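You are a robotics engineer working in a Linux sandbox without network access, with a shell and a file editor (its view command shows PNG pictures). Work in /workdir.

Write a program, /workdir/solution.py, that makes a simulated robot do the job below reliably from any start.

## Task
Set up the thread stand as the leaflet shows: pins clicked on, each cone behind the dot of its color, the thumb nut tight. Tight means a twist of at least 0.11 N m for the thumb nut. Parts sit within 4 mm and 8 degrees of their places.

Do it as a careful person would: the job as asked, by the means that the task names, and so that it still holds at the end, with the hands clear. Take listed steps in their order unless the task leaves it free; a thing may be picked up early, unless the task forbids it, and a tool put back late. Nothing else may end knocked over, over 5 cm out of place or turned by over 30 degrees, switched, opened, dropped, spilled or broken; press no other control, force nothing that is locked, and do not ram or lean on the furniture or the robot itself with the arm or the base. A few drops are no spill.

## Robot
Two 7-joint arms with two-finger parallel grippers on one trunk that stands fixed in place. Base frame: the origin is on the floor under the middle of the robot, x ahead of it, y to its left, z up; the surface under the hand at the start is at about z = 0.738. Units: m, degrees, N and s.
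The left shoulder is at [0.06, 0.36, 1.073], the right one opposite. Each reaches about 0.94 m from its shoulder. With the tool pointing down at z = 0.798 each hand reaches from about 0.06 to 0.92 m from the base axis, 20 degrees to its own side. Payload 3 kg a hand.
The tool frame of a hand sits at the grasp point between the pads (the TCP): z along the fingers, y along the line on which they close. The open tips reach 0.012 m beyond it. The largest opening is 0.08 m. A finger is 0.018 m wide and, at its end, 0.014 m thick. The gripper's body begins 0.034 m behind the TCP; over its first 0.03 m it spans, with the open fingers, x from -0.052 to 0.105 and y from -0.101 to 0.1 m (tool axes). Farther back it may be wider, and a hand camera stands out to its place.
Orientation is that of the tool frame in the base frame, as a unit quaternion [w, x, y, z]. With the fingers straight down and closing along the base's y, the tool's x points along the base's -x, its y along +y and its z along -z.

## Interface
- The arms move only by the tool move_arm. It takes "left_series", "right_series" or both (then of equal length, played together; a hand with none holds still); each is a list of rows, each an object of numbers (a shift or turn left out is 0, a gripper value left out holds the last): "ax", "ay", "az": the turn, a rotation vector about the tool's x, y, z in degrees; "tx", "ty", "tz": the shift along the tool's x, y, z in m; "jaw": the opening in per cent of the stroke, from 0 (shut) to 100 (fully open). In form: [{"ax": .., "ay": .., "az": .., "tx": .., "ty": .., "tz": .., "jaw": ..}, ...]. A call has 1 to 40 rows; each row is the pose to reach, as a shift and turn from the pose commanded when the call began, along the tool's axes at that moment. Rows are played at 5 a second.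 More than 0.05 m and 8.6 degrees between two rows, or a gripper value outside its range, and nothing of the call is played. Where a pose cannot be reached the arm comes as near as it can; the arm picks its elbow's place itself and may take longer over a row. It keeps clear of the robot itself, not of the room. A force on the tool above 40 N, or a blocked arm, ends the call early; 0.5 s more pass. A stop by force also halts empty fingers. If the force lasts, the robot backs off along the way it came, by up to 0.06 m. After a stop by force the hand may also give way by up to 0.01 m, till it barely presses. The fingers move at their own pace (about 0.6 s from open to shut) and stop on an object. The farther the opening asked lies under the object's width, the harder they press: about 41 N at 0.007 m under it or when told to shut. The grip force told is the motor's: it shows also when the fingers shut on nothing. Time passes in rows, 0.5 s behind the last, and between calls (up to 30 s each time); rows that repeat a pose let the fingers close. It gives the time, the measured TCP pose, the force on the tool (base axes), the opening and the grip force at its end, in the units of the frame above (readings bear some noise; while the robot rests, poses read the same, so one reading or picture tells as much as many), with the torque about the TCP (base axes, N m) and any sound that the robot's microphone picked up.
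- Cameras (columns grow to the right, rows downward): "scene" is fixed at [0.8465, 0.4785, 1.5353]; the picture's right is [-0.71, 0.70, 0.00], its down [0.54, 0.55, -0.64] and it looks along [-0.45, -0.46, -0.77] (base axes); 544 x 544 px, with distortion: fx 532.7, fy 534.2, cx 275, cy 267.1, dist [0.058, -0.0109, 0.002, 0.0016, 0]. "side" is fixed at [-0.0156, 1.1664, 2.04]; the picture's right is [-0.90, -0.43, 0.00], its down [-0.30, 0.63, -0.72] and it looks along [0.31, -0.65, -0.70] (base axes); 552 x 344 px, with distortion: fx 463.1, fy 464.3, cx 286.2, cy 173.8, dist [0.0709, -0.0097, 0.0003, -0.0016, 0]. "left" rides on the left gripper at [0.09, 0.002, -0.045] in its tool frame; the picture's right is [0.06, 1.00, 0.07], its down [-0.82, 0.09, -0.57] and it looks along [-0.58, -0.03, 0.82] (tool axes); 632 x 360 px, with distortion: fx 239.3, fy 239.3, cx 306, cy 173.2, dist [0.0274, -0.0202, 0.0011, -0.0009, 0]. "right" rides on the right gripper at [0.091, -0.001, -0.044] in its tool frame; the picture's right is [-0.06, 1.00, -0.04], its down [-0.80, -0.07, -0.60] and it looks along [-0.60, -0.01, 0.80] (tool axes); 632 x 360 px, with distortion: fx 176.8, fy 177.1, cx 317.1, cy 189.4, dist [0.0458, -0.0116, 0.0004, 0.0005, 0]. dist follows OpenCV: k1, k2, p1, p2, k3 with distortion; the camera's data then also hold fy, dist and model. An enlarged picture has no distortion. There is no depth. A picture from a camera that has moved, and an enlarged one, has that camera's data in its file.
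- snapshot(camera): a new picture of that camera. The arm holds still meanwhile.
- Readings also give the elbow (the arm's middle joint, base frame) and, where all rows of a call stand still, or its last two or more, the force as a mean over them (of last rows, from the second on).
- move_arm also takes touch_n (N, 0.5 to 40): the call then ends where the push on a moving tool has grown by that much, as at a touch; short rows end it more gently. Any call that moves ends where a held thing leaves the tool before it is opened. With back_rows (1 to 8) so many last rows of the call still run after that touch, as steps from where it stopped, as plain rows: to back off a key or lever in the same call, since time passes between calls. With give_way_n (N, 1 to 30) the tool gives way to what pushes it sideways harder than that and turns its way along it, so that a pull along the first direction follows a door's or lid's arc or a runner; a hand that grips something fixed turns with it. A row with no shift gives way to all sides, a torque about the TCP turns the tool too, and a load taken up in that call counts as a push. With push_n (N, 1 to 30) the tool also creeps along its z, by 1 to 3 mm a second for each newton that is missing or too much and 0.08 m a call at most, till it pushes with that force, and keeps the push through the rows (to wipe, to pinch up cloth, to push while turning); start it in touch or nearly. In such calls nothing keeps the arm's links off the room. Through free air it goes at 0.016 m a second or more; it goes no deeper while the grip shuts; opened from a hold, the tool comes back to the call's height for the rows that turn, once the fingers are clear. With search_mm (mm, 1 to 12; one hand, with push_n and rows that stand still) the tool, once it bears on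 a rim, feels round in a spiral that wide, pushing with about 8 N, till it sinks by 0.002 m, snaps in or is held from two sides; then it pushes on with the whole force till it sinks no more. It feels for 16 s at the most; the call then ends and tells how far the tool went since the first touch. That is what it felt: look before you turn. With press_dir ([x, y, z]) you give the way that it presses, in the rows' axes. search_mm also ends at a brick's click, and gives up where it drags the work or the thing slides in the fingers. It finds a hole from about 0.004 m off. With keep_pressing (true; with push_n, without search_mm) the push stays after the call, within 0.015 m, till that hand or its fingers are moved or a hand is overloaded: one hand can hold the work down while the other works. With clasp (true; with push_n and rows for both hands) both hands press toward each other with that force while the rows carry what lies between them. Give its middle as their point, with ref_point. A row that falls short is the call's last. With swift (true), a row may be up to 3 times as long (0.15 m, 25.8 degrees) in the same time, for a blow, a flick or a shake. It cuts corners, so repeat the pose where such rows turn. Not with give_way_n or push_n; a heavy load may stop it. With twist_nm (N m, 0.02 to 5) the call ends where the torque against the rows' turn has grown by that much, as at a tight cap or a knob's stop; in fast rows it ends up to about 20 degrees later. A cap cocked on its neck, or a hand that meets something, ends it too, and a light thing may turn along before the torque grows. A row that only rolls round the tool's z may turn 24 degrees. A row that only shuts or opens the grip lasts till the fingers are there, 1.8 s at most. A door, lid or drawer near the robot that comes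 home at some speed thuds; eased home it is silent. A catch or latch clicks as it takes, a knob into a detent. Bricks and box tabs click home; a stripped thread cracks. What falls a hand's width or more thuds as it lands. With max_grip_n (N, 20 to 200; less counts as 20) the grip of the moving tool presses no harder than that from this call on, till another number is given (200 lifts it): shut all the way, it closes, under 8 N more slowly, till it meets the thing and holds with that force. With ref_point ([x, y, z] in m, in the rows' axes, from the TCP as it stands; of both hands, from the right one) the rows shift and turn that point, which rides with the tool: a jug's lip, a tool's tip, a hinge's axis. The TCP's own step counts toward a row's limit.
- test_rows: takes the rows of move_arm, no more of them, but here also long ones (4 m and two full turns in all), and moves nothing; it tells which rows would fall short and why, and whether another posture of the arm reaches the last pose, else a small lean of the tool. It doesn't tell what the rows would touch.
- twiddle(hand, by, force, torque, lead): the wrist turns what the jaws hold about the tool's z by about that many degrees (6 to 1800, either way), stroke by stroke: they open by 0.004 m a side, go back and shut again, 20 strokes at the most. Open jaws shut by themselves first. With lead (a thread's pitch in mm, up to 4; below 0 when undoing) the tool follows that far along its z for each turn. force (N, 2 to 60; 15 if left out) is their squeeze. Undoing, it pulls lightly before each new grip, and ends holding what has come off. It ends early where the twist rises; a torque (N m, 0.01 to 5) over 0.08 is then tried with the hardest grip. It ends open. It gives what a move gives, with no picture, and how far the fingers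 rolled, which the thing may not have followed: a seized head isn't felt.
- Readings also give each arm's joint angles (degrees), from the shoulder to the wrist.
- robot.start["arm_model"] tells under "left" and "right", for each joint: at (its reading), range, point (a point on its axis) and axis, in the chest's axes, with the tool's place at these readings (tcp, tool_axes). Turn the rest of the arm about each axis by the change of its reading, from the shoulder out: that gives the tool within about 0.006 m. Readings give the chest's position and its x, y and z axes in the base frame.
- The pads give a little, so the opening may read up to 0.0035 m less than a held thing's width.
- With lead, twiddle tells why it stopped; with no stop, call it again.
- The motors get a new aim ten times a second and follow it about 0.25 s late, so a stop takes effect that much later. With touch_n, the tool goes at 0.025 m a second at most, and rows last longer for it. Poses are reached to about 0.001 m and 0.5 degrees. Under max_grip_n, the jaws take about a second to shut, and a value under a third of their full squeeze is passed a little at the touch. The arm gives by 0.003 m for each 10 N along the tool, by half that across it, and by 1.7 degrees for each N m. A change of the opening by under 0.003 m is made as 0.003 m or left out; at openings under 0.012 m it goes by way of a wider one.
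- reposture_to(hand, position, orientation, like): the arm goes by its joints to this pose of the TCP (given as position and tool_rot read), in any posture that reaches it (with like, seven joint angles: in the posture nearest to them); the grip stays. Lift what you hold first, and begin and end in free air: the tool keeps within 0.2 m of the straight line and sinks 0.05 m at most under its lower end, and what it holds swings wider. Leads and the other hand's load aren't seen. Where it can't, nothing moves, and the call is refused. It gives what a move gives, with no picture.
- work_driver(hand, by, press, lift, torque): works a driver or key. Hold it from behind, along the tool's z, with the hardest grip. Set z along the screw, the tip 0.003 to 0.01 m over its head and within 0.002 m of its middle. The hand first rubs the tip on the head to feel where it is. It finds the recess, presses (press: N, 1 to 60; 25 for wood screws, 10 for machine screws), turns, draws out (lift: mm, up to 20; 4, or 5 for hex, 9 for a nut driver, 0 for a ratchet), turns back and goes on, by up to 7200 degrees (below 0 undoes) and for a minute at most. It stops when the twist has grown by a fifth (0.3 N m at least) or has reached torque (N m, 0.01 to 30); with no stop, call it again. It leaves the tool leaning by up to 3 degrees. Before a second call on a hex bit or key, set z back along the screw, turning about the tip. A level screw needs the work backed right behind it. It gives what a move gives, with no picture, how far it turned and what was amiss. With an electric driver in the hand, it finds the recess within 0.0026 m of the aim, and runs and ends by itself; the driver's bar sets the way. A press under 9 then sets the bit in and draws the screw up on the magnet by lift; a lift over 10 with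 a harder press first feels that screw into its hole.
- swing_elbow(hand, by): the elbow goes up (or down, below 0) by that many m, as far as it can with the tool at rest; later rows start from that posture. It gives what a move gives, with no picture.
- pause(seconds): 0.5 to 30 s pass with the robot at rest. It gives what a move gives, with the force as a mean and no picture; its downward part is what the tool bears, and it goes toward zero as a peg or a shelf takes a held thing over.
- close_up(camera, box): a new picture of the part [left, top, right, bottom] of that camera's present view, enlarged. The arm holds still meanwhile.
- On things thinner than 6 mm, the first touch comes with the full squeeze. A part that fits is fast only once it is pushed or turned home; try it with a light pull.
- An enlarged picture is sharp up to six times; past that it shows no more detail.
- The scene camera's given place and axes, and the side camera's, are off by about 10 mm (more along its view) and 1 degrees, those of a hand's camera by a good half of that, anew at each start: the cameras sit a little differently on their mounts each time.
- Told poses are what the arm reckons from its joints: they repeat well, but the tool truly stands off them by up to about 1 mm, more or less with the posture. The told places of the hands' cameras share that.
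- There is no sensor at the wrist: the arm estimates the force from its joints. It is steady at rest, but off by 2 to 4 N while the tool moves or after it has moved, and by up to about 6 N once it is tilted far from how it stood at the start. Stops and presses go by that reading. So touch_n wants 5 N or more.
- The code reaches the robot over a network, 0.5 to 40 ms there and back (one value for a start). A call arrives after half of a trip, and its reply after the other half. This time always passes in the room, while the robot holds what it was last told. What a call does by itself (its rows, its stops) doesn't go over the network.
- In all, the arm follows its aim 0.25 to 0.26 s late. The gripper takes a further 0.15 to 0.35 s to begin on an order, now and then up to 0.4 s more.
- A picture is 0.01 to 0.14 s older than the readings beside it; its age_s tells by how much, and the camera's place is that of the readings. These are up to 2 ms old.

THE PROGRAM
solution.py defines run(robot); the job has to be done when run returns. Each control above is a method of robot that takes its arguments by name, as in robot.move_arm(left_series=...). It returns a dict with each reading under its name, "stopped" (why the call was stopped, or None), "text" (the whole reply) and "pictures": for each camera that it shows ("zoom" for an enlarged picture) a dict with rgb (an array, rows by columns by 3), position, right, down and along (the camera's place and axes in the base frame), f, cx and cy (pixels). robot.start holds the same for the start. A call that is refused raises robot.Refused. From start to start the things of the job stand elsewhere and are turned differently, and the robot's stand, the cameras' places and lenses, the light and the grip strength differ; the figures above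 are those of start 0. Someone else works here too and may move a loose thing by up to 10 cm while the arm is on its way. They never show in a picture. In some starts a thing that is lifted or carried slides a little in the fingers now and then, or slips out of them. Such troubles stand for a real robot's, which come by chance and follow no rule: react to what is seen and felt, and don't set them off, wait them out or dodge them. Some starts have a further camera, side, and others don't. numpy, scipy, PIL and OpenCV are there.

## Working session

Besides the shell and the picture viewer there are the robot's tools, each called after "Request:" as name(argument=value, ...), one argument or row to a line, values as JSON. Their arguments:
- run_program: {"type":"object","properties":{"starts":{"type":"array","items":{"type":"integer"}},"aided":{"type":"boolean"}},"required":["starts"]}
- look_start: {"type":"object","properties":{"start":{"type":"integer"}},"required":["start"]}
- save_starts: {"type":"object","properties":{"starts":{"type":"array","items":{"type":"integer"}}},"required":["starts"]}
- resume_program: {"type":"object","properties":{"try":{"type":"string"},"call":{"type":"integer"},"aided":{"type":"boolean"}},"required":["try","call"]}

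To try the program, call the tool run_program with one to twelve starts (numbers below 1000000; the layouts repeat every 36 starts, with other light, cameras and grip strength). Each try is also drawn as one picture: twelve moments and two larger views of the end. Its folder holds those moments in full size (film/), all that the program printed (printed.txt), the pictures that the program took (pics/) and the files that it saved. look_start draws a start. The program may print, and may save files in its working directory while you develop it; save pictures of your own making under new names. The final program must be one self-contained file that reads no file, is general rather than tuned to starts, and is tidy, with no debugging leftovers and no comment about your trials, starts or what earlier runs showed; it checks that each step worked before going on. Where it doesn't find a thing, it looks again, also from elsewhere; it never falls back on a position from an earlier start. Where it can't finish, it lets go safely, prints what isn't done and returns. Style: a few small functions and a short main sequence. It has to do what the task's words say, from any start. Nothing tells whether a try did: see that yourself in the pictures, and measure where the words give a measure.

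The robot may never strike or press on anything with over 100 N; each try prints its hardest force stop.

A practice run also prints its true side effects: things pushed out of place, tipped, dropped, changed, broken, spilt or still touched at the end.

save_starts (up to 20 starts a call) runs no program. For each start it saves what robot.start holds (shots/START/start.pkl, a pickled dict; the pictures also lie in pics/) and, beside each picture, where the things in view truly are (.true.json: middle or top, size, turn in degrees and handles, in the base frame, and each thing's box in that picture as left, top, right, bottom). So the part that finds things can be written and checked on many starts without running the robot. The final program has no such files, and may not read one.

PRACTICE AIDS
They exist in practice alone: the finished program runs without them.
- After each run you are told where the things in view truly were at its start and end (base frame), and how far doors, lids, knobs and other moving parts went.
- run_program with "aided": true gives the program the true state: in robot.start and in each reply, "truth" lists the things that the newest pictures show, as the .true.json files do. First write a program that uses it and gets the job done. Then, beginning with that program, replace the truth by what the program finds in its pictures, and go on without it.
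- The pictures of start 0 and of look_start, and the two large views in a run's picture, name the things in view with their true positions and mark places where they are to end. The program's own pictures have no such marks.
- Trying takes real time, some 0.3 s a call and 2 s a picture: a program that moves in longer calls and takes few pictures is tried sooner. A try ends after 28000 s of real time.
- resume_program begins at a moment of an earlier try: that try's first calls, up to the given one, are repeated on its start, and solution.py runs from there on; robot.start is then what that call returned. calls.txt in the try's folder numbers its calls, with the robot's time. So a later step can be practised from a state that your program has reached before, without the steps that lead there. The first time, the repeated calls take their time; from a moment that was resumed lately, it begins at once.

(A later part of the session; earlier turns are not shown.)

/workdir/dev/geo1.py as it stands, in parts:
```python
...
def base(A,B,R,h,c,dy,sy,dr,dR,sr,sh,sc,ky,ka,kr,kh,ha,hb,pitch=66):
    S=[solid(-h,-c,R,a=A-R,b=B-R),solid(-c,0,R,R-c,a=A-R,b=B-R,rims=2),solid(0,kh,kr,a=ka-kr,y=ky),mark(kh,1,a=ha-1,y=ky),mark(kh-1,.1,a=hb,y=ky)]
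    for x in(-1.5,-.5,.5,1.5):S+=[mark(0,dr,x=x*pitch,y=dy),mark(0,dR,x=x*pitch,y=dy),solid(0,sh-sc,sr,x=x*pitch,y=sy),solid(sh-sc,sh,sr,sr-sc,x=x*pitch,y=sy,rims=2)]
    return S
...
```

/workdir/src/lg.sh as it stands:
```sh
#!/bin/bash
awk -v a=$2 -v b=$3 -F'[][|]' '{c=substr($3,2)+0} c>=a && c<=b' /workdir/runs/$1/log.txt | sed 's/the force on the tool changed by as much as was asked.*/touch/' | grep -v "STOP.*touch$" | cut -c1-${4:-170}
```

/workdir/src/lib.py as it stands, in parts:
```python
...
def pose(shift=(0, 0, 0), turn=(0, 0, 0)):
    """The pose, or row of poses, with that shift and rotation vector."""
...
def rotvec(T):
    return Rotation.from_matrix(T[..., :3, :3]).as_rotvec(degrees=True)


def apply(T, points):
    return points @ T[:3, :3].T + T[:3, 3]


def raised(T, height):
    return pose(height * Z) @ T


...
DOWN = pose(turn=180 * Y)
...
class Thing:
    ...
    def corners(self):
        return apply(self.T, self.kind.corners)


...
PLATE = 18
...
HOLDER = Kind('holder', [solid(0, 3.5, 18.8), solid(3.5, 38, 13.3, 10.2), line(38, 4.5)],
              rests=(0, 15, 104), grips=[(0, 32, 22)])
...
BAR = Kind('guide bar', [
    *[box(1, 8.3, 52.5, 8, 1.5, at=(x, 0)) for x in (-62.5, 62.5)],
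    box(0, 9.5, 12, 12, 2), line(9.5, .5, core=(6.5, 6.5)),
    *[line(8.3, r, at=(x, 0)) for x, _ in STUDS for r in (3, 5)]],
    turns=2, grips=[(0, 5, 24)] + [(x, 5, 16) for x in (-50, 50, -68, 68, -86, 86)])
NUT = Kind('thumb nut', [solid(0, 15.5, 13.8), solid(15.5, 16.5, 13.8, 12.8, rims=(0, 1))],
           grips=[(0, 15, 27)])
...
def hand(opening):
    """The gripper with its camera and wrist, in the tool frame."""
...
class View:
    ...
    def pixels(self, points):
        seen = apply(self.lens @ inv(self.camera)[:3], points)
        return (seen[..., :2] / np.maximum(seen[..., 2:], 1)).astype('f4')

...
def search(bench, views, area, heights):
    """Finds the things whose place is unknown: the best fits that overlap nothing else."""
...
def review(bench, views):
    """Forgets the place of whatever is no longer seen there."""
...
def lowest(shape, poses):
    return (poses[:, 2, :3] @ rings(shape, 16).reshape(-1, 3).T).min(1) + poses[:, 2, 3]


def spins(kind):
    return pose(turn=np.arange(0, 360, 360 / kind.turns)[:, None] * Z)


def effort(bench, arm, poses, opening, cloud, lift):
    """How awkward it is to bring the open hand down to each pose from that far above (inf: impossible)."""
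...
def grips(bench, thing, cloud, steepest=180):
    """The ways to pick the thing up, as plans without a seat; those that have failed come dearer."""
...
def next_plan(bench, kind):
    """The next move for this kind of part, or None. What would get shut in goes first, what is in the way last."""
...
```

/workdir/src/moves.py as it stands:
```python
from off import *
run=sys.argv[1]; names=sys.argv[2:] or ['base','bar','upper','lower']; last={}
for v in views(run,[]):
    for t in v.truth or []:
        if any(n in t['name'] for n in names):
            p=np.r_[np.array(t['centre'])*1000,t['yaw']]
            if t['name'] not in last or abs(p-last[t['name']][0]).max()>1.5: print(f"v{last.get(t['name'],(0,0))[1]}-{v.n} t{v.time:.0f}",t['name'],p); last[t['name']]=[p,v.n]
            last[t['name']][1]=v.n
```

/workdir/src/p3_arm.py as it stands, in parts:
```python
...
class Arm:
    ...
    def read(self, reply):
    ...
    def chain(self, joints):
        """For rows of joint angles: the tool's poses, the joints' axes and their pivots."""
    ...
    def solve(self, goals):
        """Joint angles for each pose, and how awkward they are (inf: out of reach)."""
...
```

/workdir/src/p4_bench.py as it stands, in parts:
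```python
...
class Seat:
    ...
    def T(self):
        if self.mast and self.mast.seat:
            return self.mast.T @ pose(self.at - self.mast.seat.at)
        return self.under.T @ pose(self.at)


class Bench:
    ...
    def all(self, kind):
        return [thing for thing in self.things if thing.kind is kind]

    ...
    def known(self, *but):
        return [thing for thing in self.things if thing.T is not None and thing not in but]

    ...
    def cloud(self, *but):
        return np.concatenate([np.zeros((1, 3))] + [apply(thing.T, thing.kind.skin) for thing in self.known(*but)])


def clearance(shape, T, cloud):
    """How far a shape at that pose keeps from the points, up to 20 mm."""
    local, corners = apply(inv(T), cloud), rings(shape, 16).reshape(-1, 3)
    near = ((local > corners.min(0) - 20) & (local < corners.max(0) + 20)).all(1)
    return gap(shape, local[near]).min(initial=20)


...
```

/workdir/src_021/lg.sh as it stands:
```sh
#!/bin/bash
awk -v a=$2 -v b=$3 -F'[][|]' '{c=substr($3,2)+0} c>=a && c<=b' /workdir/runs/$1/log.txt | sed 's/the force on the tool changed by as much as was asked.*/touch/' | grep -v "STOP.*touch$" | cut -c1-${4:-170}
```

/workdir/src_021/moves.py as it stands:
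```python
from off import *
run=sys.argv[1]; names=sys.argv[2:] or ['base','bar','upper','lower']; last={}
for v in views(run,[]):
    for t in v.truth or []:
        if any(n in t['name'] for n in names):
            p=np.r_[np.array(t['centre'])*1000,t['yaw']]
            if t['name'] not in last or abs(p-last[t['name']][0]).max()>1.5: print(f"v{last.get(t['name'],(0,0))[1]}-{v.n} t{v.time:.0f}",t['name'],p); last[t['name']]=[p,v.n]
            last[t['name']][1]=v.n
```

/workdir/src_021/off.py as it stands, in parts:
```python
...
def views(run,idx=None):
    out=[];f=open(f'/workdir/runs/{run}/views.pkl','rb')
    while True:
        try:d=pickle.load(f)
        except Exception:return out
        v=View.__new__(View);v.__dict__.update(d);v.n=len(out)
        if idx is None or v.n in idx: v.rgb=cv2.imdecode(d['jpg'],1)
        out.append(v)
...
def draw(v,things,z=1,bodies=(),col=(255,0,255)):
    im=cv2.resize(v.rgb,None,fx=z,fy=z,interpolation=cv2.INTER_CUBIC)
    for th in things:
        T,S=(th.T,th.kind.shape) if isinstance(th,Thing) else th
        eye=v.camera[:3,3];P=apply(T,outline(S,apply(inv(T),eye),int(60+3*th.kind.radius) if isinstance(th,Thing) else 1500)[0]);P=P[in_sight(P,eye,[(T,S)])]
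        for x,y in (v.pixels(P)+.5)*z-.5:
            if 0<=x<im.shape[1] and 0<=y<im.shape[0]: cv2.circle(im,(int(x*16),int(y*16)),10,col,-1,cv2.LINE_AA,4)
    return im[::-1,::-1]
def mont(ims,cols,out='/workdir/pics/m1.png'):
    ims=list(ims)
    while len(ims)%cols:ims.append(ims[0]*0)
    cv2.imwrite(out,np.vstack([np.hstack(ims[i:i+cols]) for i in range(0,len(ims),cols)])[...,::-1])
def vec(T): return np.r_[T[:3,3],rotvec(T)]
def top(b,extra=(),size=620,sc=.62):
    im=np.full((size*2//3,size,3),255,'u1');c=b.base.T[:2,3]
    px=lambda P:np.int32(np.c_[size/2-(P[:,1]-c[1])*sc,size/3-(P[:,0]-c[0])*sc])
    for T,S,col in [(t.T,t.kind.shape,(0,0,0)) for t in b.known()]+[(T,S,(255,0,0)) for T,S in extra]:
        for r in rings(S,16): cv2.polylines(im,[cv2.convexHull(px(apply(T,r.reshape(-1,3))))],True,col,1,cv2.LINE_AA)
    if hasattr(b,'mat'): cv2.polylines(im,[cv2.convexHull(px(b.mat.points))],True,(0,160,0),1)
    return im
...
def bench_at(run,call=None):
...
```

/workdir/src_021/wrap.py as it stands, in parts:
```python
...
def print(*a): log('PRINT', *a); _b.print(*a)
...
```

```bash
cd /workdir/src && ./lg.sh 023_start28 340 384 210 | sed 's/((\([0-9.]*\)),/(\1/g; s/[][()]//g; s/, */ /g'; cat off.py; grep 'PLAN pin' ../runs/023_start28/log.txt | cut -c1-130
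```

```text
524|c340|v117 sits 0.67 0. 1.3 0.8 -0. -0. -0.1
524|c340|v117 PLAN holder  343. -113. 769. left lean 15 grip -0. 0. 32. open 33 cost 6 -> -33 -18 13
534|c344|v117 joints  71. 14. -13. 127. 8. 39. 11.  39. -1. -39. -0. 15. 0. -11. drift 16
536|c347|v119 sight 0.71 -2.2 0.7 0.1 -0.5 0.3 -0.4 over floor -6.4
540|c348|v119 lower -0. 0.1 -0.  -0.1 0.1 -3.7
545|c351|v120 grip 0.72 0.2 0.2 0.7 -0.2 -0.5 -0.  0.74 0.1 0.3 0.8 -0.1 -0.6 -0.  22.4
550|c353|v120 joints  39. 34. -1. 87. -13. 48. -129.  9. -0. -11. 0. 8. -1. -4. drift 6
552|c356|v122 base 0.54  654.2 -111.1 769.9  0. 0. -129.7
552|c357|v123 grip 0.71 -0.3 -0.  0.2 -0.2 0.3 -0.1 0.71 -0.6 -0.  0.2 -0.2 0.7 -0.1 22.4
555|c358|v123 lower -0. 0.3 -0.2 -1.3 -0.6 -1.3
556|c359|v123 lower  0.2 -0.1 59.6 -1.4 -1.9 0.7
557|c361|v124 grip 0.71 -0.1 0.  -0.1 -0.1 0.8 -0.  0.71 -0.7 -0.1 0.1 -0.1 2.  -0.  22.4
559|c362|v124 lower 0.7 0. 0.1 -0.8 -2.1 -1.2
560|c363|v124 lower  0.7 -0.1 59.7 -0.9 -1.5 0.3
562|c365|v125 grip 0.69 -0.1 -0.  -0.1 -0.1 0.7 -0.  0.73 -0.8 -0.1 0.1 -0.1 2.  -0.  22.4
564|c366|v125 lower -0. 1. 0.1 -0.3 0.5 -0.9
565|c367|v125 lower -0. 0. 59.7 -1.2 -0.5 0.2
566|c369|v126 grip 0.69 -0.1 -0.  -0.1 -0.1 0.6 -0.  0.72 -0.9 -0.1 0.2 -0. 2. -0. 22.4
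568|c370|v126 lower  0.2 0.7 -0.3 -0.8 -0.3 -0.3
570|c371|v126 lower  0.4 0.4 59.7  0. -0.8 -0.9
571|c373|v127 grip 0.7 -0.2 -0.  -0.1 -0.  0.9 -0.  0.73 -0.9 -0.1 0.1 -0.  2.4 -0.  22.4
573|c374|v127 lower 0.5 0.2 0.3  0. -0.7 -1.8
574|c375|v127 lower  0.4 0.3 59.9  0. -0.5 -0.2
576|c377|v128 grip 0.66 -0.1 -0.1 -0.1 -0.  0.6 -0.  0.68 -0.6 -0.1 0.1 -0.  1.4 -0.  22.4
577|c378|v128 lower  0.2 0.5 -0.5  0.7 0.5 -0.8
579|c379|v128 lower  0.6 -0.2 59.9 -0.1 -0.4 -0.3
580|c381|v129 grip 0.7 -0.2 -0.  -0.1 -0.  1.1 -0.  0.72 -1.1 -0.1 0.1 -0.1 2.9 -0.  22.4
582|c382|v129 lower  0.7 0.8 -0.1 -1.6 -0.6 -1.7
584|c383|v129 lower  1.3 0.2 60.   0.3 -0.2 -2.1
585|c384|v129 PRINT the holder does not go on; looking again
585|c384|v129 None
import sys,pickle,glob,time,re,os
sys.path.insert(0,'/workdir/src')
from lib import *
import lib
np.set_printoptions(suppress=True,precision=2,linewidth=200)
def views(run,idx=None):
    out=[];f=open(f'/workdir/runs/{run}/views.pkl','rb')
    while True:
        try:d=pickle.load(f)
        except Exception:return out
        v=View.__new__(View);v.__dict__.update(d);v.n=len(out)
        if idx is None or v.n in idx: v.rgb=cv2.imdecode(d['jpg'],1)
        out.append(v)
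def tags(run,tag):
    return [(int(m[0]),m[1]) for m in re.findall(r'\|v(\d+)\] '+tag+r' (\w+)',open(f'/workdir/runs/{run}/log.txt').read())]
KINDS={'base':BASE,'spool pin':PIN,'holder':HOLDER,'thread cone':CONE,'lower':LOWER,'upper':UPPER,'bar':BAR}
def truth(s):
    import json
    T={}
    for f in glob.glob(f'/workdir/shots/{s}/pics/*.true.json'):
        for t in json.load(open(f))['things']: T[(t['name'],tuple(t['centre']))]=t
    return things_of(T.values())
def things_of(L):
    out=[]
    for t in L:
        k=[v for n,v in KINDS.items() if n in t['name']]
        if not k: continue
        th=Thing(k[0],pose(np.array(t['centre'])*1000,t['yaw']*Z)@pose(turn=t['tilt']*Y)@pose(-(2 if k[0] is BASE else t['size'][2]*500)*Z));th.name=t['name'];th.tilt=t['tilt'];out.append(th)
    return out
def draw(v,things,z=1,bodies=(),col=(255,0,255)):
    im=cv2.resize(v.rgb,None,fx=z,fy=z,interpolation=cv2.INTER_CUBIC)
    for th in things:
        T,S=(th.T,th.kind.shape) if isinstance(th,Thing) else th
        eye=v.camera[:3,3];P=apply(T,outline(S,apply(inv(T),eye),int(60+3*th.kind.radius) if isinstance(th,Thing) else 1500)[0]);P=P[in_sight(P,eye,[(T,S)])]
        for x,y in (v.pixels(P)+.5)*z-.5:
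            if 0<=x<im.shape[1] and 0<=y<im.shape[0]: cv2.circle(im,(int(x*16),int(y*16)),10,col,-1,cv2.LINE_AA,4)
    return im[::-1,::-1]
def mont(ims,cols,out='/workdir/pics/m1.png'):
    ims=list(ims)
    while len(ims)%cols:ims.append(ims[0]*0)
    cv2.imwrite(out,np.vstack([np.hstack(ims[i:i+cols]) for i in range(0,len(ims),cols)])[...,::-1])
def vec(T): return np.r_[T[:3,3],rotvec(T)]
def top(b,extra=(),size=620,sc=.62):
    im=np.full((size*2//3,size,3),255,'u1');c=b.base.T[:2,3]
    px=lambda P:np.int32(np.c_[size/2-(P[:,1]-c[1])*sc,size/3-(P[:,0]-c[0])*sc])
    for T,S,col in [(t.T,t.kind.shape,(0,0,0)) for t in b.known()]+[(T,S,(255,0,0)) for T,S in extra]:
        for r in rings(S,16): cv2.polylines(im,[cv2.convexHull(px(apply(T,r.reshape(-1,3))))],True,col,1,cv2.LINE_AA)
    if hasattr(b,'mat'): cv2.polylines(im,[cv2.convexHull(px(b.mat.points))],True,(0,160,0),1)
    return im
NAMES={k.name:k for k in(BASE,PIN,HOLDER,CONE,LOWER,UPPER,BAR,NUT,BLOCK,LEAFLET)}
lib.log=lambda *a:None
def bench_at(run,call=None):
    fs=sorted(glob.glob(f'/workdir/runs/{run}/scene_*.pkl'),key=lambda f:int(re.search(r'_(\d+).pkl',f)[1]))
    sc=pickle.load(open(fs[0] if call is None else f'/workdir/runs/{run}/scene_{call}.pkl','rb'))
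    class R: start=pickle.load(open(f'/workdir/runs/{run}/start.pkl','rb'))
    b=Bench(R);b.floor=sc['floor'];b.mat=ConvexHull(sc['mat']);b.supports=sc['supports']
    for t,(n,T,s),k in zip(b.things,sc['things'],sc['seat']): t.T,t.support,t.seat=T,s,None if k is None else b.seats[k]
    for t,c in zip(b.things+b.seats,sc['colours']): t.colour=c
    for a in b.arms:
        if a.side in sc['mounts']: a.mount=sc['mounts'][a.side];b.workers.append(a)
    return b
[219|c160|v73] PLAN pin [584. 29. 792.] left lean -0 grip [ 0. 0. 62.] open 19 cost 3 -> [-99 -18 0]
[269|c189|v80] PLAN pin [473. -53. 792.] right lean -0 grip [ 0. 0. 62.] open 19 cost 3 -> [-33 -18 0]
[324|c220|v87] PLAN pin [556. -21. 761.] left lean -52 grip [-11.2 0. 68.5] open 19 cost 12 -> [ 99 -18 0]
[379|c252|v94] PLAN pin [690. 107. 762.] left lean -97 grip [-2.6 0. 29.6] open 19 cost 15 -> ('spot', ([473., -62., 767.]))
[416|c275|v101] PLAN pin [505. -41. 761.] right lean -60 grip [-10.3 0. 60.6] open 19 cost 10 -> [ 33 -18 0]
```

```bash
cd /workdir/src && python - <<'E'
from off import *
V=views('023_start28',[118,119,120,123])
mont([V[i].rgb[::-1,::-1] for i in (118,119,120,123)],2)
for i in (117,119,120,123,126):
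    print(i,[(t['name'][:10],(np.array(t['centre'])*1000).round(),t['yaw'],t['tilt']) for t in V[i].truth if 'holder' in t['name']])
b=bench_at('023_start28',340)
for t in b.all(HOLDER): print(t.middle,rotvec(t.T),t.support)
E
```

```text
117 [('cone holde', array([705., -24., 803.]), 97.0, 1), ('cone holde', array([ 342., -113.,  768.]), -115.0, 15), ('cone holde', array([ 605., -316.,  771.]), 65.0, 0), ('cone holde', array([ 324., -225.,  771.]), 83.0, 0)]
119 [('cone holde', array([705., -24., 803.]), 97.0, 1), ('cone holde', array([ 342., -113.,  823.]), -115.0, 15), ('cone holde', array([ 605., -316.,  771.]), 65.0, 0), ('cone holde', array([ 324., -225.,  771.]), 83.0, 0)]
120 [('cone holde', array([705., -24., 803.]), 97.0, 1), ('cone holde', array([661., -75., 964.]), 113.0, 0), ('cone holde', array([ 605., -316.,  771.]), 65.0, 0), ('cone holde', array([ 324., -225.,  771.]), 83.0, 0)]
123 [('cone holde', array([705., -24., 803.]), 97.0, 1), ('cone holde', array([661., -73., 881.]), 113.0, 2), ('cone holde', array([ 605., -316.,  771.]), 65.0, 0), ('cone holde', array([ 324., -225.,  771.]), 83.0, 0)]
126 [('cone holde', array([705., -24., 803.]), 97.0, 1), ('cone holde', array([662., -75., 880.]), 113.0, 2), ('cone holde', array([ 605., -316.,  771.]), 65.0, 0), ('cone holde', array([ 324., -225.,  771.]), 83.0, 0)]
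[ 605.68 -316.03  770.94] [   0.     0.  -129.8] 0.5997514592580371
[ 343.48 -113.37  769.06] [-16.47   8.73 136.94] 0.5901489684741487
[ 325.55 -225.11  770.82] [  -0.     -0.   -129.82] 0.5849229120689274
[704.68 -24.33 803.1 ] [   0.      0.   -129.83] 0.6727531907394213
```

View /workdir/pics/m1.png

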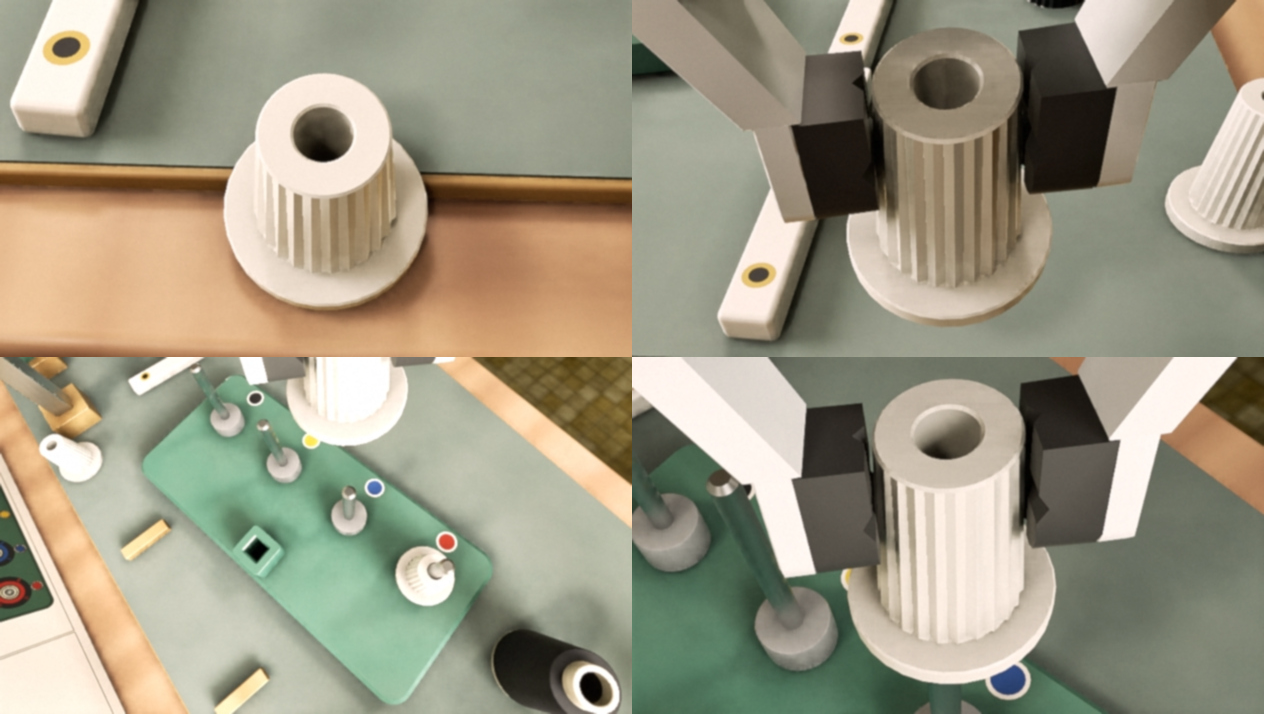

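```bash
cd /workdir/src && cat > sq.sh <<'E'
#!/bin/bash
/workdir/src/lg.sh "$@" | sed 's/[][()]//g; s/, */ /g; s/  */ /g; s/the commanded pose is now.*one//; s/; looking again//'
E
chmod +x sq.sh; ./sq.sh 023_start28 189 220 210; python - <<'E'
from off import *
V=views('023_start28',[])
last=None
for v in V[80:135]:
    p=[(tuple((np.array(t['centre'])*1000).round().tolist()),t['yaw'],t['tilt']) for t in v.truth if 'pin' in t['name'] and norm(np.array(t['centre'][:2])-[.663,-.075])<.02]
    if p and p!=last: print(v.n,v.time,p); last=p
print([t for t in V[125].truth if 'pin' in t['name']][0])
E
```

```text
269|c189|v80 sits 0.82 -0.1 0.9 -1.1 -0. -0. 0.
269|c189|v80 PLAN pin 473. -53. 792. right lean -0 grip 0. 0. 62. open 19 cost 3 -> -33 -18 0
287|c195|v80 joints 12. 6. 24. 134. -3. 41. 49. -0. 0. 0. 0. 0. -0. 0. drift 1
288|c198|v82 sight 0.82 0.5 0.1 -0.7 0. -0. 0. over floor -1.6
293|c199|v82 lower -0.4 0.2 -0.2 -1.8 0.7 3.3
297|c202|v83 grip 0.77 0.1 -0.2 0.4 -0.1 0.2 0. 0.76 -0.3 -0.3 1.2 -0.1 -0.3 -0. 8.0
304|c205|v83 elbow right -13. 38. 46. 98. -32. 58. -126. 34. -69. -23. 662. -74. 936.
306|c206|v83 swung 18. 28. 8. 99. -5. 52. -142.
306|c206|v83 joints 18. 28. 8. 99. -5. 52. -142. 5. -1. -6. 0. 3. -0. -2. drift 3
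308|c209|v85 base 0.66 655.8 -110.1 769.8 0. 0. -129.7
308|c210|v86 grip 0.7 -0.1 -0. -0. 0.3 0.3 -0. 0.69 -0.8 0. -0. 0.4 1.1 -0. 8.0
311|c211|v86 lower 0.6 -0.5 0.4 -1.5 0.9 2.3
313|c212|v86 lower 0.7 0.4 4.5 0. 0.8 2.8
314|c213|v86 press 8 664.3 -73.1 836.6 -1.3 0. 7. 
316|c214|v86 press 15 664.9 -72.8 835.8 -2.2 0.1 14.4
317|c215|v86 press 24 665.8 -72.4 834.2 -2.4 -1.1 22.4
319|c216|v86 move_arm 'heard: snap'
319|c216|v86 press 30 666.1 -72.2 830.6 -7.3 -2.4 31.4
320|c217|v86 press 2 665.6 -73.4 830.7 3.8 2.7 1.3
324|c220|v87 sits 0.84 -0.4 0.3 -0.8 0. 0. 0.
324|c220|v87 PLAN pin 556. -21. 761. left lean -52 grip -11.2 0. 68.5 open 19 cost 12 -> 99 -18 0
83 305.9 [((661.0, -74.0, 915.0), 47.0, 0)]
84 307.7 [((662.0, -75.0, 844.0), 47.0, 0)]
86 323.7 [((664.0, -74.0, 811.0), 46.0, 3)]
123 557.3 [((665.0, -74.0, 811.0), 46.0, 4)]
125 566.4 [((665.0, -75.0, 811.0), 46.0, 4)]
127 575.5 [((664.0, -75.0, 811.0), 46.0, 4)]
129 600.2 [((664.0, -76.0, 811.0), 46.0, 4)]
{'name': 'spool pin', 'centre': [0.621, -0.125, 0.811], 'size': [0.026, 0.026, 0.08], 'yaw': -52.0, 'tilt': 2, 'foot_top_z': [0.77, 0.851]}
```

```bash
cd /workdir/src && ./sq.sh 023_start32 505 832 330 | grep -v "elbow\|swung\|lower \|grip " | cut -c1-300; python moves.py 023_start32 bar base| tail -8; python - <<'E'
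from off import *
b=bench_at('023_start32',519)
V=views('023_start32',[182,183,184,185])
p=next_plan(b,NUT); G=p.thing.T@p.grip; print(vec(G),p.arm.side, vec(V[183].own_hand[0]))
j=p.arm.solve([G])[0]; print(j, p.arm.chain(j)[2])
for h in (0,55,80,100,125): print(h,clearance(hand(38),raised(G,h),b.cloud(p.thing)))
im=top(b,[(G,hand(38))],632,.8)[30:390]
mont([V[183].rgb[::-1,::-1],im],2)
E
```

```text
781|c505|v177 joints 37. 13. -12. 100. 3. 66. -21. 19. 0. -21. 0. 5. -0. -3. drift 5
788|c513|v181 mast 0.71 0.7 -0.1 0.5 0. -0.1 -0.3
797|c519|v183 sits 0.72 -0.4 -0.2 1.1 -0.5 0.4 -0.1
803|c522|v183 joints 24. 16. -4. 130. 3. 34. -135. 10. 0. -9. -0. 5. 0. -3. drift 5
804|c524|v184 move_arm STOP stopped in row 3 right hand: the force on the tool passed its limit at 40 N the readings are from after the stop; 
804|c524|v184 PRINT the hand was stopped over the thumb nut
804|c524|v184 None
870|c588|v216 base 0.62 648.9 16.9 756.1 -0. 0. -133.1
961|c674|v264 base 0.64 649.1 16.9 756.3 0. 0. -133.1
1086|c788|v328 base 0.6 648.9 16.9 756.1 0. -0. -133.1
1133|c796|v328 joints 6. 16. 13. 130. -6. 35. -98. -8. 0. 8. 0. -4. 0. 3. drift 4
1135|c799|v330 sight 0.8 -0.1 0.5 -0.4 0. -0. -0.5 over floor -0.7
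1148|c805|v331 joints 19. 29. 14. 77. -6. 73. -16. -3. 0. 4. 0. -2. 0. 1. drift 1
1155|c813|v335 mast 0.41 0.2 0.2 0. 0. 0. 0.8
1162|c817|v336 press 5 680.3 -14.7 984.1 0.7 0.3 4.4
1214|c818|v336 'fingers rolled: 720.0' 'strokes: 6'
1214|c819|v337 nut 0.68 0. 0.3 2.6 -1.4 -0.5 -13.3
1270|c821|v337 'fingers rolled: 720.0' 'strokes: 6'
1270|c822|v338 nut 0.73 -0. 0.7 0.4 0.8 0.3 -13.4
1325|c824|v338 'fingers rolled: 720.0' 'strokes: 6'
1325|c825|v339 nut 0.74 0.3 0.7 -1.8 0.8 0.3 -12.5
1344|c827|v339 twiddle STOP the twist at the wrist rose to the torque asked for
1344|c827|v339 'fingers rolled: 68.0' 'strokes: 2' 'stopped: the twist at the wrist rose to the torque asked for'
1359|c828|v339 twiddle STOP the twist at the wrist rose to the torque asked for
1359|c828|v339 'fingers rolled: 43.0' 'strokes: 2' 'stopped: the twist at the wrist rose to the torque asked for'
1359|c829|v340 nut 0.72 0.6 0.5 -1.7 -0.3 0.9 59.6
1362|c832|v341 sits 0.86 -0.7 0.3 -1.9 -0. -0. 0.2
1362|c832|v341 PRINT e "solution.py" line 1294 in run try: _run_Robotrobot ~~~~^^^^^^^^^^^^^^^ File "solution.py" line 1246 in run straightenbench ~~~~~~~~~~^^^^^^^ File "solution.py" line 1209 in straighten along = ThingBAR bench.base.T @ posebar.seat.at -2 * Z ^^^^^^^^^^^ AttributeError: 'NoneType
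1362|c832|v341 cpu 200
v179-180 t786 thread guide bar [ 650.   13. 1003. -134.]
v180-181 t788 thread guide bar [ 679.  -15. 1002. -134.]
v181-182 t797 thread guide bar [ 679.  -15.  958. -134.]
v182-183 t803 thread guide bar [ 674.  -32.  962. -135.]
v183-184 t814 thread stand base [ 649.   17.  758. -133.]
v183-184 t814 thread guide bar [ 680.  -15.  962. -134.]
v335-336 t1214 thread guide bar [ 681.  -13.  958. -141.]
v338-339 t1359 thread guide bar [ 682.  -13.  958. -129.]
[ 569.57 -181.81  752.78 -174.32   44.85    0.  ] right [ 570.07 -182.05  878.83 -173.5    44.2    -0.68]
[[  15.36   33.34    3.28  126.56   -5.22   20.21 -128.15]] [[[  60.   -360.   1073.  ]
  [  60.   -360.   1073.  ]
  [ 227.5  -314.05 1336.98]
  [ 292.6  -291.22 1291.65]
  [ 488.62 -216.2   959.8 ]
  [ 488.62 -216.2   959.8 ]
  [ 569.63 -181.86  852.78]]]
0 20.0
55 20.0
80 20.0
100 7.612375094948334
125 -17.387624905051666Traceback (most recent call last):
  File "<stdin>", line 8, in <module>
  File "/workdir/src/off.py", line 41, in mont
    cv2.imwrite(out,np.vstack([np.hstack(ims[i:i+cols]) for i in range(0,len(ims),cols)])[...,::-1])
                               ~~~~~~~~~^^^^^^^^^^^^^^^
    return _nx.concatenate(arrs, 1, dtype=dtype, casting=casting)
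           ~~~~~~~~~~~~~~~^^^^^^^^^^^^^^^^^^^^^^^^^^^^^^^^^^^^^^^
ValueError: all the input array dimensions except for the concatenation axis must match exactly, but along dimension 0, the array at index 0 has size 357 and the array at index 1 has size 360
```

View /workdir/pics/m1.png

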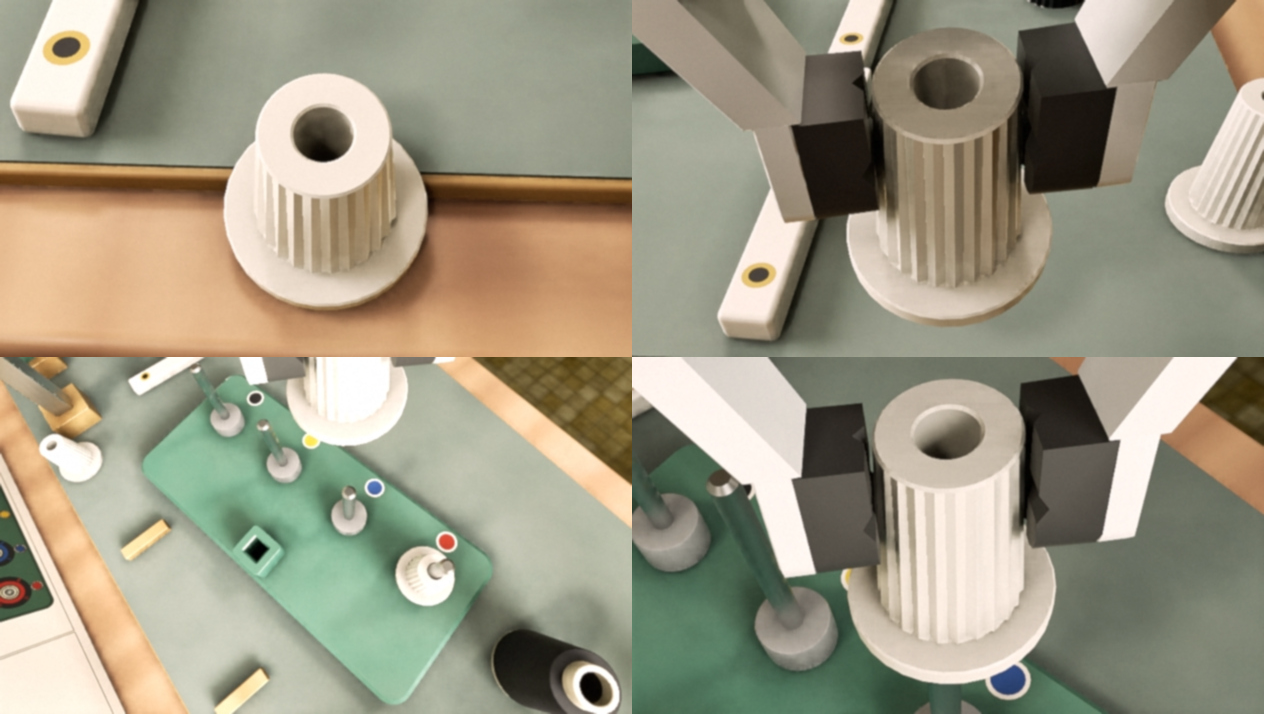

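```bash
cd /workdir/src && for s in 32 26 27; do echo == $s; grep survey ../runs/023_start$s/log.txt | sed "s/[][()',]//g; s/ mast//g; s/guide //; s/thumb //; s/block [0-9.]* //g" | tail -4; done; python - <<'E'
import re
s=open('off.py').read()
s=s.replace("    ims=list(ims)\n","    ims=list(ims);ims=[cv2.resize(np.ascontiguousarray(i),ims[0].shape[1::-1]) for i in ims]\n")
open('off.py','w').write(s)
E
python - <<'E'
import cv2,glob,numpy as np
ims=[]
for s in (26,27):
    print(sorted(glob.glob(f'/workdir/runs/023_start{s}/film/*'))[-3:])
    a=cv2.imread(f'/workdir/runs/023_start{s}/film.png'); print(a.shape)
E
```

```text
== 32
150|c134|v66 survey base 0.0 leaflet 0.74 pin 0.74 holder 0.66 cone 0.78 pin 0.74 holder 0.65 cone 0.75 pin 0.71 holder 0.62 cone 0.75 pin 0.5 holder 0.61 cone 0.68 lower 0.68 upper 0.6 bar 0.64 nut 0.74
870|c588|v216 survey base 0.0 leaflet 0.73 pin 0.88 holder 0.84 cone 0.8 pin 0.85 holder 0.82 cone 0.81 pin 0.83 holder 0.77 cone 0.8 pin 0.72 holder 0.82 cone 0.74 lower 0.74 upper 0.71 bar None nut 0.75
961|c674|v264 survey base 0.0 leaflet 0.68 pin 0.88 holder 0.84 cone 0.7 pin 0.85 holder 0.82 cone 0.71 pin 0.83 holder 0.77 cone 0.75 pin 0.72 holder 0.82 cone 0.74 lower 0.74 upper 0.54 bar None nut 0.7
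1086|c788|v328 survey base 0.0 leaflet 0.71 pin 0.88 holder 0.84 cone 0.77 pin 0.85 holder 0.82 cone 0.72 pin 0.83 holder 0.77 cone 0.75 pin 0.72 holder 0.82 cone 0.77 lower 0.74 upper 0.51 bar None nut 0.73
== 26
156|c139|v66 survey base 0.0 leaflet 0.73 pin 0.67 holder 0.58 cone 0.68 pin 0.54 holder 0.56 cone 0.67 pin 0.51 holder 0.56 cone 0.61 pin 0.51 holder 0.52 cone 0.57 lower 0.56 upper 0.47 bar 0.62 nut 0.67
644|c445|v163 survey base 0.0 leaflet 0.71 pin 0.78 holder 0.64 cone 0.69 pin 0.65 holder 0.62 cone 0.64 pin 0.84 holder 0.57 cone 0.63 pin 0.74 holder 0.59 cone 0.61 lower 0.62 upper 0.55 bar 0.63 nut 0.66
862|c591|v219 survey base 0.0 leaflet 0.72 pin 0.78 holder 0.65 cone 0.7 pin 0.65 holder 0.62 cone 0.75 pin 0.84 holder 0.73 cone 0.64 pin 0.74 holder 0.59 cone 0.66 lower 0.61 upper 0.51 bar 0.63 nut 0.68
1115|c766|v285 survey base 0.0 leaflet 0.71 pin 0.78 holder 0.65 cone 0.78 pin 0.65 holder 0.62 cone 0.73 pin 0.84 holder 0.73 cone 0.78 pin 0.74 holder 0.59 cone 0.66 lower 0.59 upper 0.7 bar 0.62 nut 0.65
== 27
151|c134|v66 survey base 0.0 leaflet 0.64 pin 0.66 holder 0.61 cone 0.77 pin 0.65 holder 0.59 cone 0.75 pin 0.54 holder 0.59 cone 0.72 pin 0.51 holder 0.42 cone 0.65 lower 0.56 upper 0.46 bar 0.55 nut 0.67
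753|c501|v186 survey base 0.0 leaflet 0.62 pin 0.86 holder 0.7 cone 0.79 pin 0.85 holder 0.54 cone 0.69 pin 0.81 holder 0.58 cone 0.71 pin 0.83 holder 0.84 cone 0.73 lower 0.66 upper 0.55 bar 0.55 nut 0.68
1020|c688|v260 survey base 0.0 leaflet 0.58 pin 0.86 holder 0.7 cone 0.71 pin 0.85 holder 0.54 cone 0.73 pin 0.81 holder 0.58 cone 0.7 pin 0.83 holder 0.84 cone 0.71 lower 0.66 upper 0.59 bar 0.63 nut 0.66
1093|c751|v292 survey base 0.0 leaflet 0.61 pin 0.86 holder 0.7 cone 0.72 pin 0.85 holder 0.54 cone 0.73 pin 0.81 holder 0.58 cone 0.69 pin 0.83 holder 0.84 cone 0.72 lower 0.66 upper 0.59 bar 0.65 nut 0.66
['/workdir/runs/023_start26/film/09_840s.png', '/workdir/runs/023_start26/film/10_982s.png', '/workdir/runs/023_start26/film/11_1115s.png']
(1000, 1280, 3)
['/workdir/runs/023_start27/film/09_822s.png', '/workdir/runs/023_start27/film/10_963s.png', '/workdir/runs/023_start27/film/11_1094s.png']
(1000, 1280, 3)
```

```bash
cd /workdir/src && cat >> off.py <<'E'
def replay_survey(run,call,v0,v1,lost=()):
    b=bench_at(run,call);V=views(run,range(v0,v1))[v0:v1]
    for k in lost:
        for t in b.all(k):
            if not t.seat: t.T=None
    area = raised(b.base.T, -PLATE) @ pose(turn=Z * 180 * (b.base.T[0, 1] < 0))
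    review(b,V);search(b,V,area,[0]);return b,V
def best_view(V,p,k=0):
    s=sorted(V,key=lambda v:norm(v.pixels(p[None])[0]-[316,180]));return s[k]
E
python - <<'E'
from off import *
ims=[]
for run,call,v0,v1,kind in (('023_start26',686,253,285,BAR),('023_start27',623,228,260,NUT)):
    b,V=replay_survey(run,call,v0,v1,[kind]); t,=b.all(kind); print(vec(t.T),b.floor,apply(inv(b.base.T),t.middle))
    print('grips',[(round(w.cost,1),w.arm.side,w.grip[:3,3].round()) for w in grips(b,t,b.cloud(t))])
    pickle.dump(t.T,open(f'/tmp/{run}.pkl','wb'))
    ims+=[draw(best_view(V,t.middle),[t]),top(b,[],632,.8)[30:390]]
mont(ims,2)
E
```

```text
[767.92  27.46 747.87   0.7    0.32  28.01] 745.9477284537406 [ 16.5  117.09 -12.35]
grips []
[ 745.02 -228.21  756.07   -0.     -0.    -99.05] 756.9379576713243 [144.87  94.33 -10.23]
grips []
```

View /workdir/pics/m1.png

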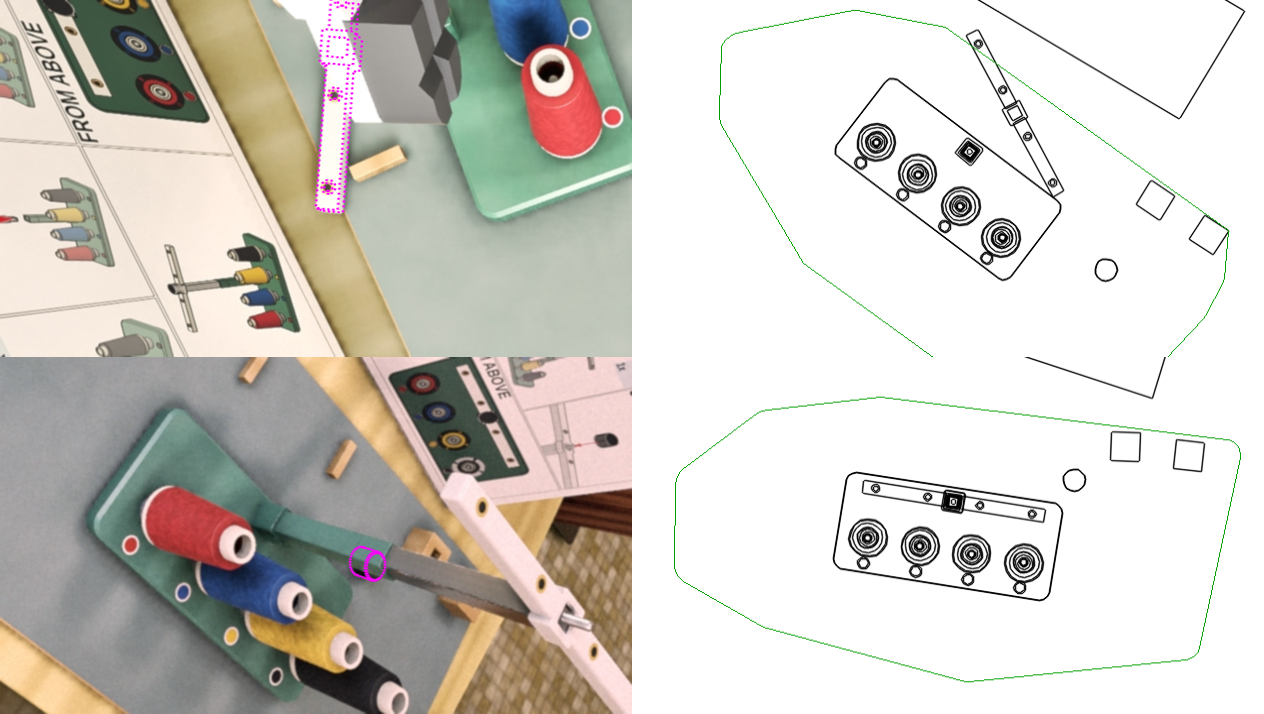

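```bash
cd /workdir/src && cat > t9.py <<'E'
from off import *
b=bench_at('023_start26',686); t,=b.all(BAR); t.T=pickle.load(open('/tmp/023_start26.pkl','rb'))
cloud=b.cloud(t)
for x,z,w in [(0,5,24)]+[(x,5,16) for x in (-104,-68,-50,-28,28,86,104)]:
  for s,S in enumerate(spins(BAR)):
    row=[]
    for lean in (0,15,-15,30,-30,45,-45):
        T=t.T@S@pose([x*(1-2*s),0,z])@DOWN@pose(turn=lean*Y)
        T[2,3]+=max(t.corners[:,2].min()+1.5-lowest(hand(w+11)[:6],T[None])[0],0)
        c=min((clearance(hand(w+6),T,apply(o.T,o.kind.skin)),o.kind.name[:3]) for o in b.known(t))
        row.append(f"{c[0]:4.0f}{c[1]} r{T[2,3]-apply(t.T,np.r_[x,0,z])[2]:2.0f} "+''.join('yn'[int(np.isinf(a.solve([T])[1][0]))] for a in b.arms)+''.join('YN'[int(np.isinf(effort(b,a,T[None],w+6,cloud,55)[0]))] for a in b.arms))
    print(f'{x:4}',s,'|'.join(row))
E
python t9.py
```

```text
   0 0  -21low r 9 ynNN|  -7low r11 nnNN| -23low r11 yyNN|   2low r12 nnNN| -23low r12 yyNN|  10lea r12 nnNN| -14bas r12 yyNN
   0 1  -21low r 9 ynNN| -23low r11 yyNN|  -7low r11 nnNN| -23low r12 yyNN|   2low r12 nnNN| -13low r12 yyNN|  10lea r12 nnNN
-104 0  -16con r 8 yyNN|  -8con r10 yyNN| -23con r10 yyNN| -16low r11 ynNN| -23hol r11 yyNN| -19upp r11 nnNN| -23con r11 nnNN
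-104 1  -16con r 8 yyNN| -23con r10 yyNN|  -8con r10 yyNN| -23hol r11 yyNN| -10con r11 ynNN| -23con r11 ynNN| -11con r11 nnNN
 -68 0  -10con r 9 yyNN| -20upp r10 yyNN|  -9con r10 yyNN| -20low r11 nnNN| -17con r11 yyNN| -23low r11 nnNN| -24con r11 nyNN
 -68 1  -10con r 9 yyNN|  -9con r10 yyNN|  -8con r10 yyNN| -17con r11 yyNN| -19low r11 nnNN| -24con r11 yyNN| -23low r11 nnNN
 -50 0   -7upp r 9 yyNN| -20low r10 ynNN| -10con r10 yyNN| -23low r11 nnNN| -10con r11 yyNN| -23low r11 nnNN| -17con r11 nyNN
 -50 1   -7con r 9 yyNN| -10con r10 yyNN| -20low r10 ynNN| -10con r11 yyNN| -23low r11 nnNN| -15con r11 yyNN| -23low r11 nnNN
 -28 0  -24low r 9 yyNN| -22low r11 nnNN| -10low r11 yyNN| -20low r11 nnNN| -10con r11 yyNN| -10low r11 nnNN| -19con r11 nyNN
 -28 1  -24low r 9 yyNN| -10low r11 yyNN| -22low r11 nnNN| -10con r11 yyNN| -20low r11 nnNN| -12con r11 yyNN| -10low r11 nnNN
  28 0    2low r 9 nnNN|  11lea r11 nnNN| -20upp r11 yyNN|   6lea r12 nnNN| -24low r12 yyNN|  -3lea r12 nnNN| -24low r12 yyNN
  28 1    6low r 9 nnNN| -13low r11 yyNN|  11lea r11 nnNN| -24low r12 yyNN|   6lea r12 nnNN| -24low r12 yyNN|  -3lea r12 nnNN
  86 0   -3lea r 9 nnNN|  -8lea r11 nnNN|  -1lea r11 nnNN| -15lea r12 nnNN|  -7low r12 ynNN| -20lea r12 nnNN| -20low r12 ynNN
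  86 1   -3lea r 9 nnNN|  -1lea r11 nnNN|  -8lea r11 nnNN|   3lea r12 ynNN| -15lea r12 nnNN|   5lea r12 ynNN| -20lea r12 nnNN
 104 0  -11lea r 9 nnNN| -13lea r11 nnNN|  -4lea r11 nnNN| -19lea r12 nnNN|  -2lea r12 ynNN| -22lea r12 nnNN| -11low r12 ynNN
 104 1  -11lea r 9 nnNN|  -4lea r11 nnNN| -13lea r11 nnNN|  -2lea r12 ynNN| -19lea r12 nnNN|  -2lea r12 ynNN| -22lea r12 nnNN
```

```bash
cd /workdir/src && python - <<'E'
from off import *
V=views('023_start32',[177,176,175,329,330,336,340]+list(range(184,216)))
mont([V[i].rgb[::-1,::-1] for i in (176,329,340)]+[best_view(V[184:216],np.r_[680,-15,962.]).rgb[::-1,::-1]],2)
print([t for t in V[190].truth if 'bar' in t['name']])
E
```

```text
[{'name': 'thread guide bar', 'centre': [0.68, -0.015, 0.962], 'size': [0.23, 0.023, 0.01], 'yaw': -134.0, 'tilt': 22, 'foot_top_z': [0.914, 1.011]}]
```

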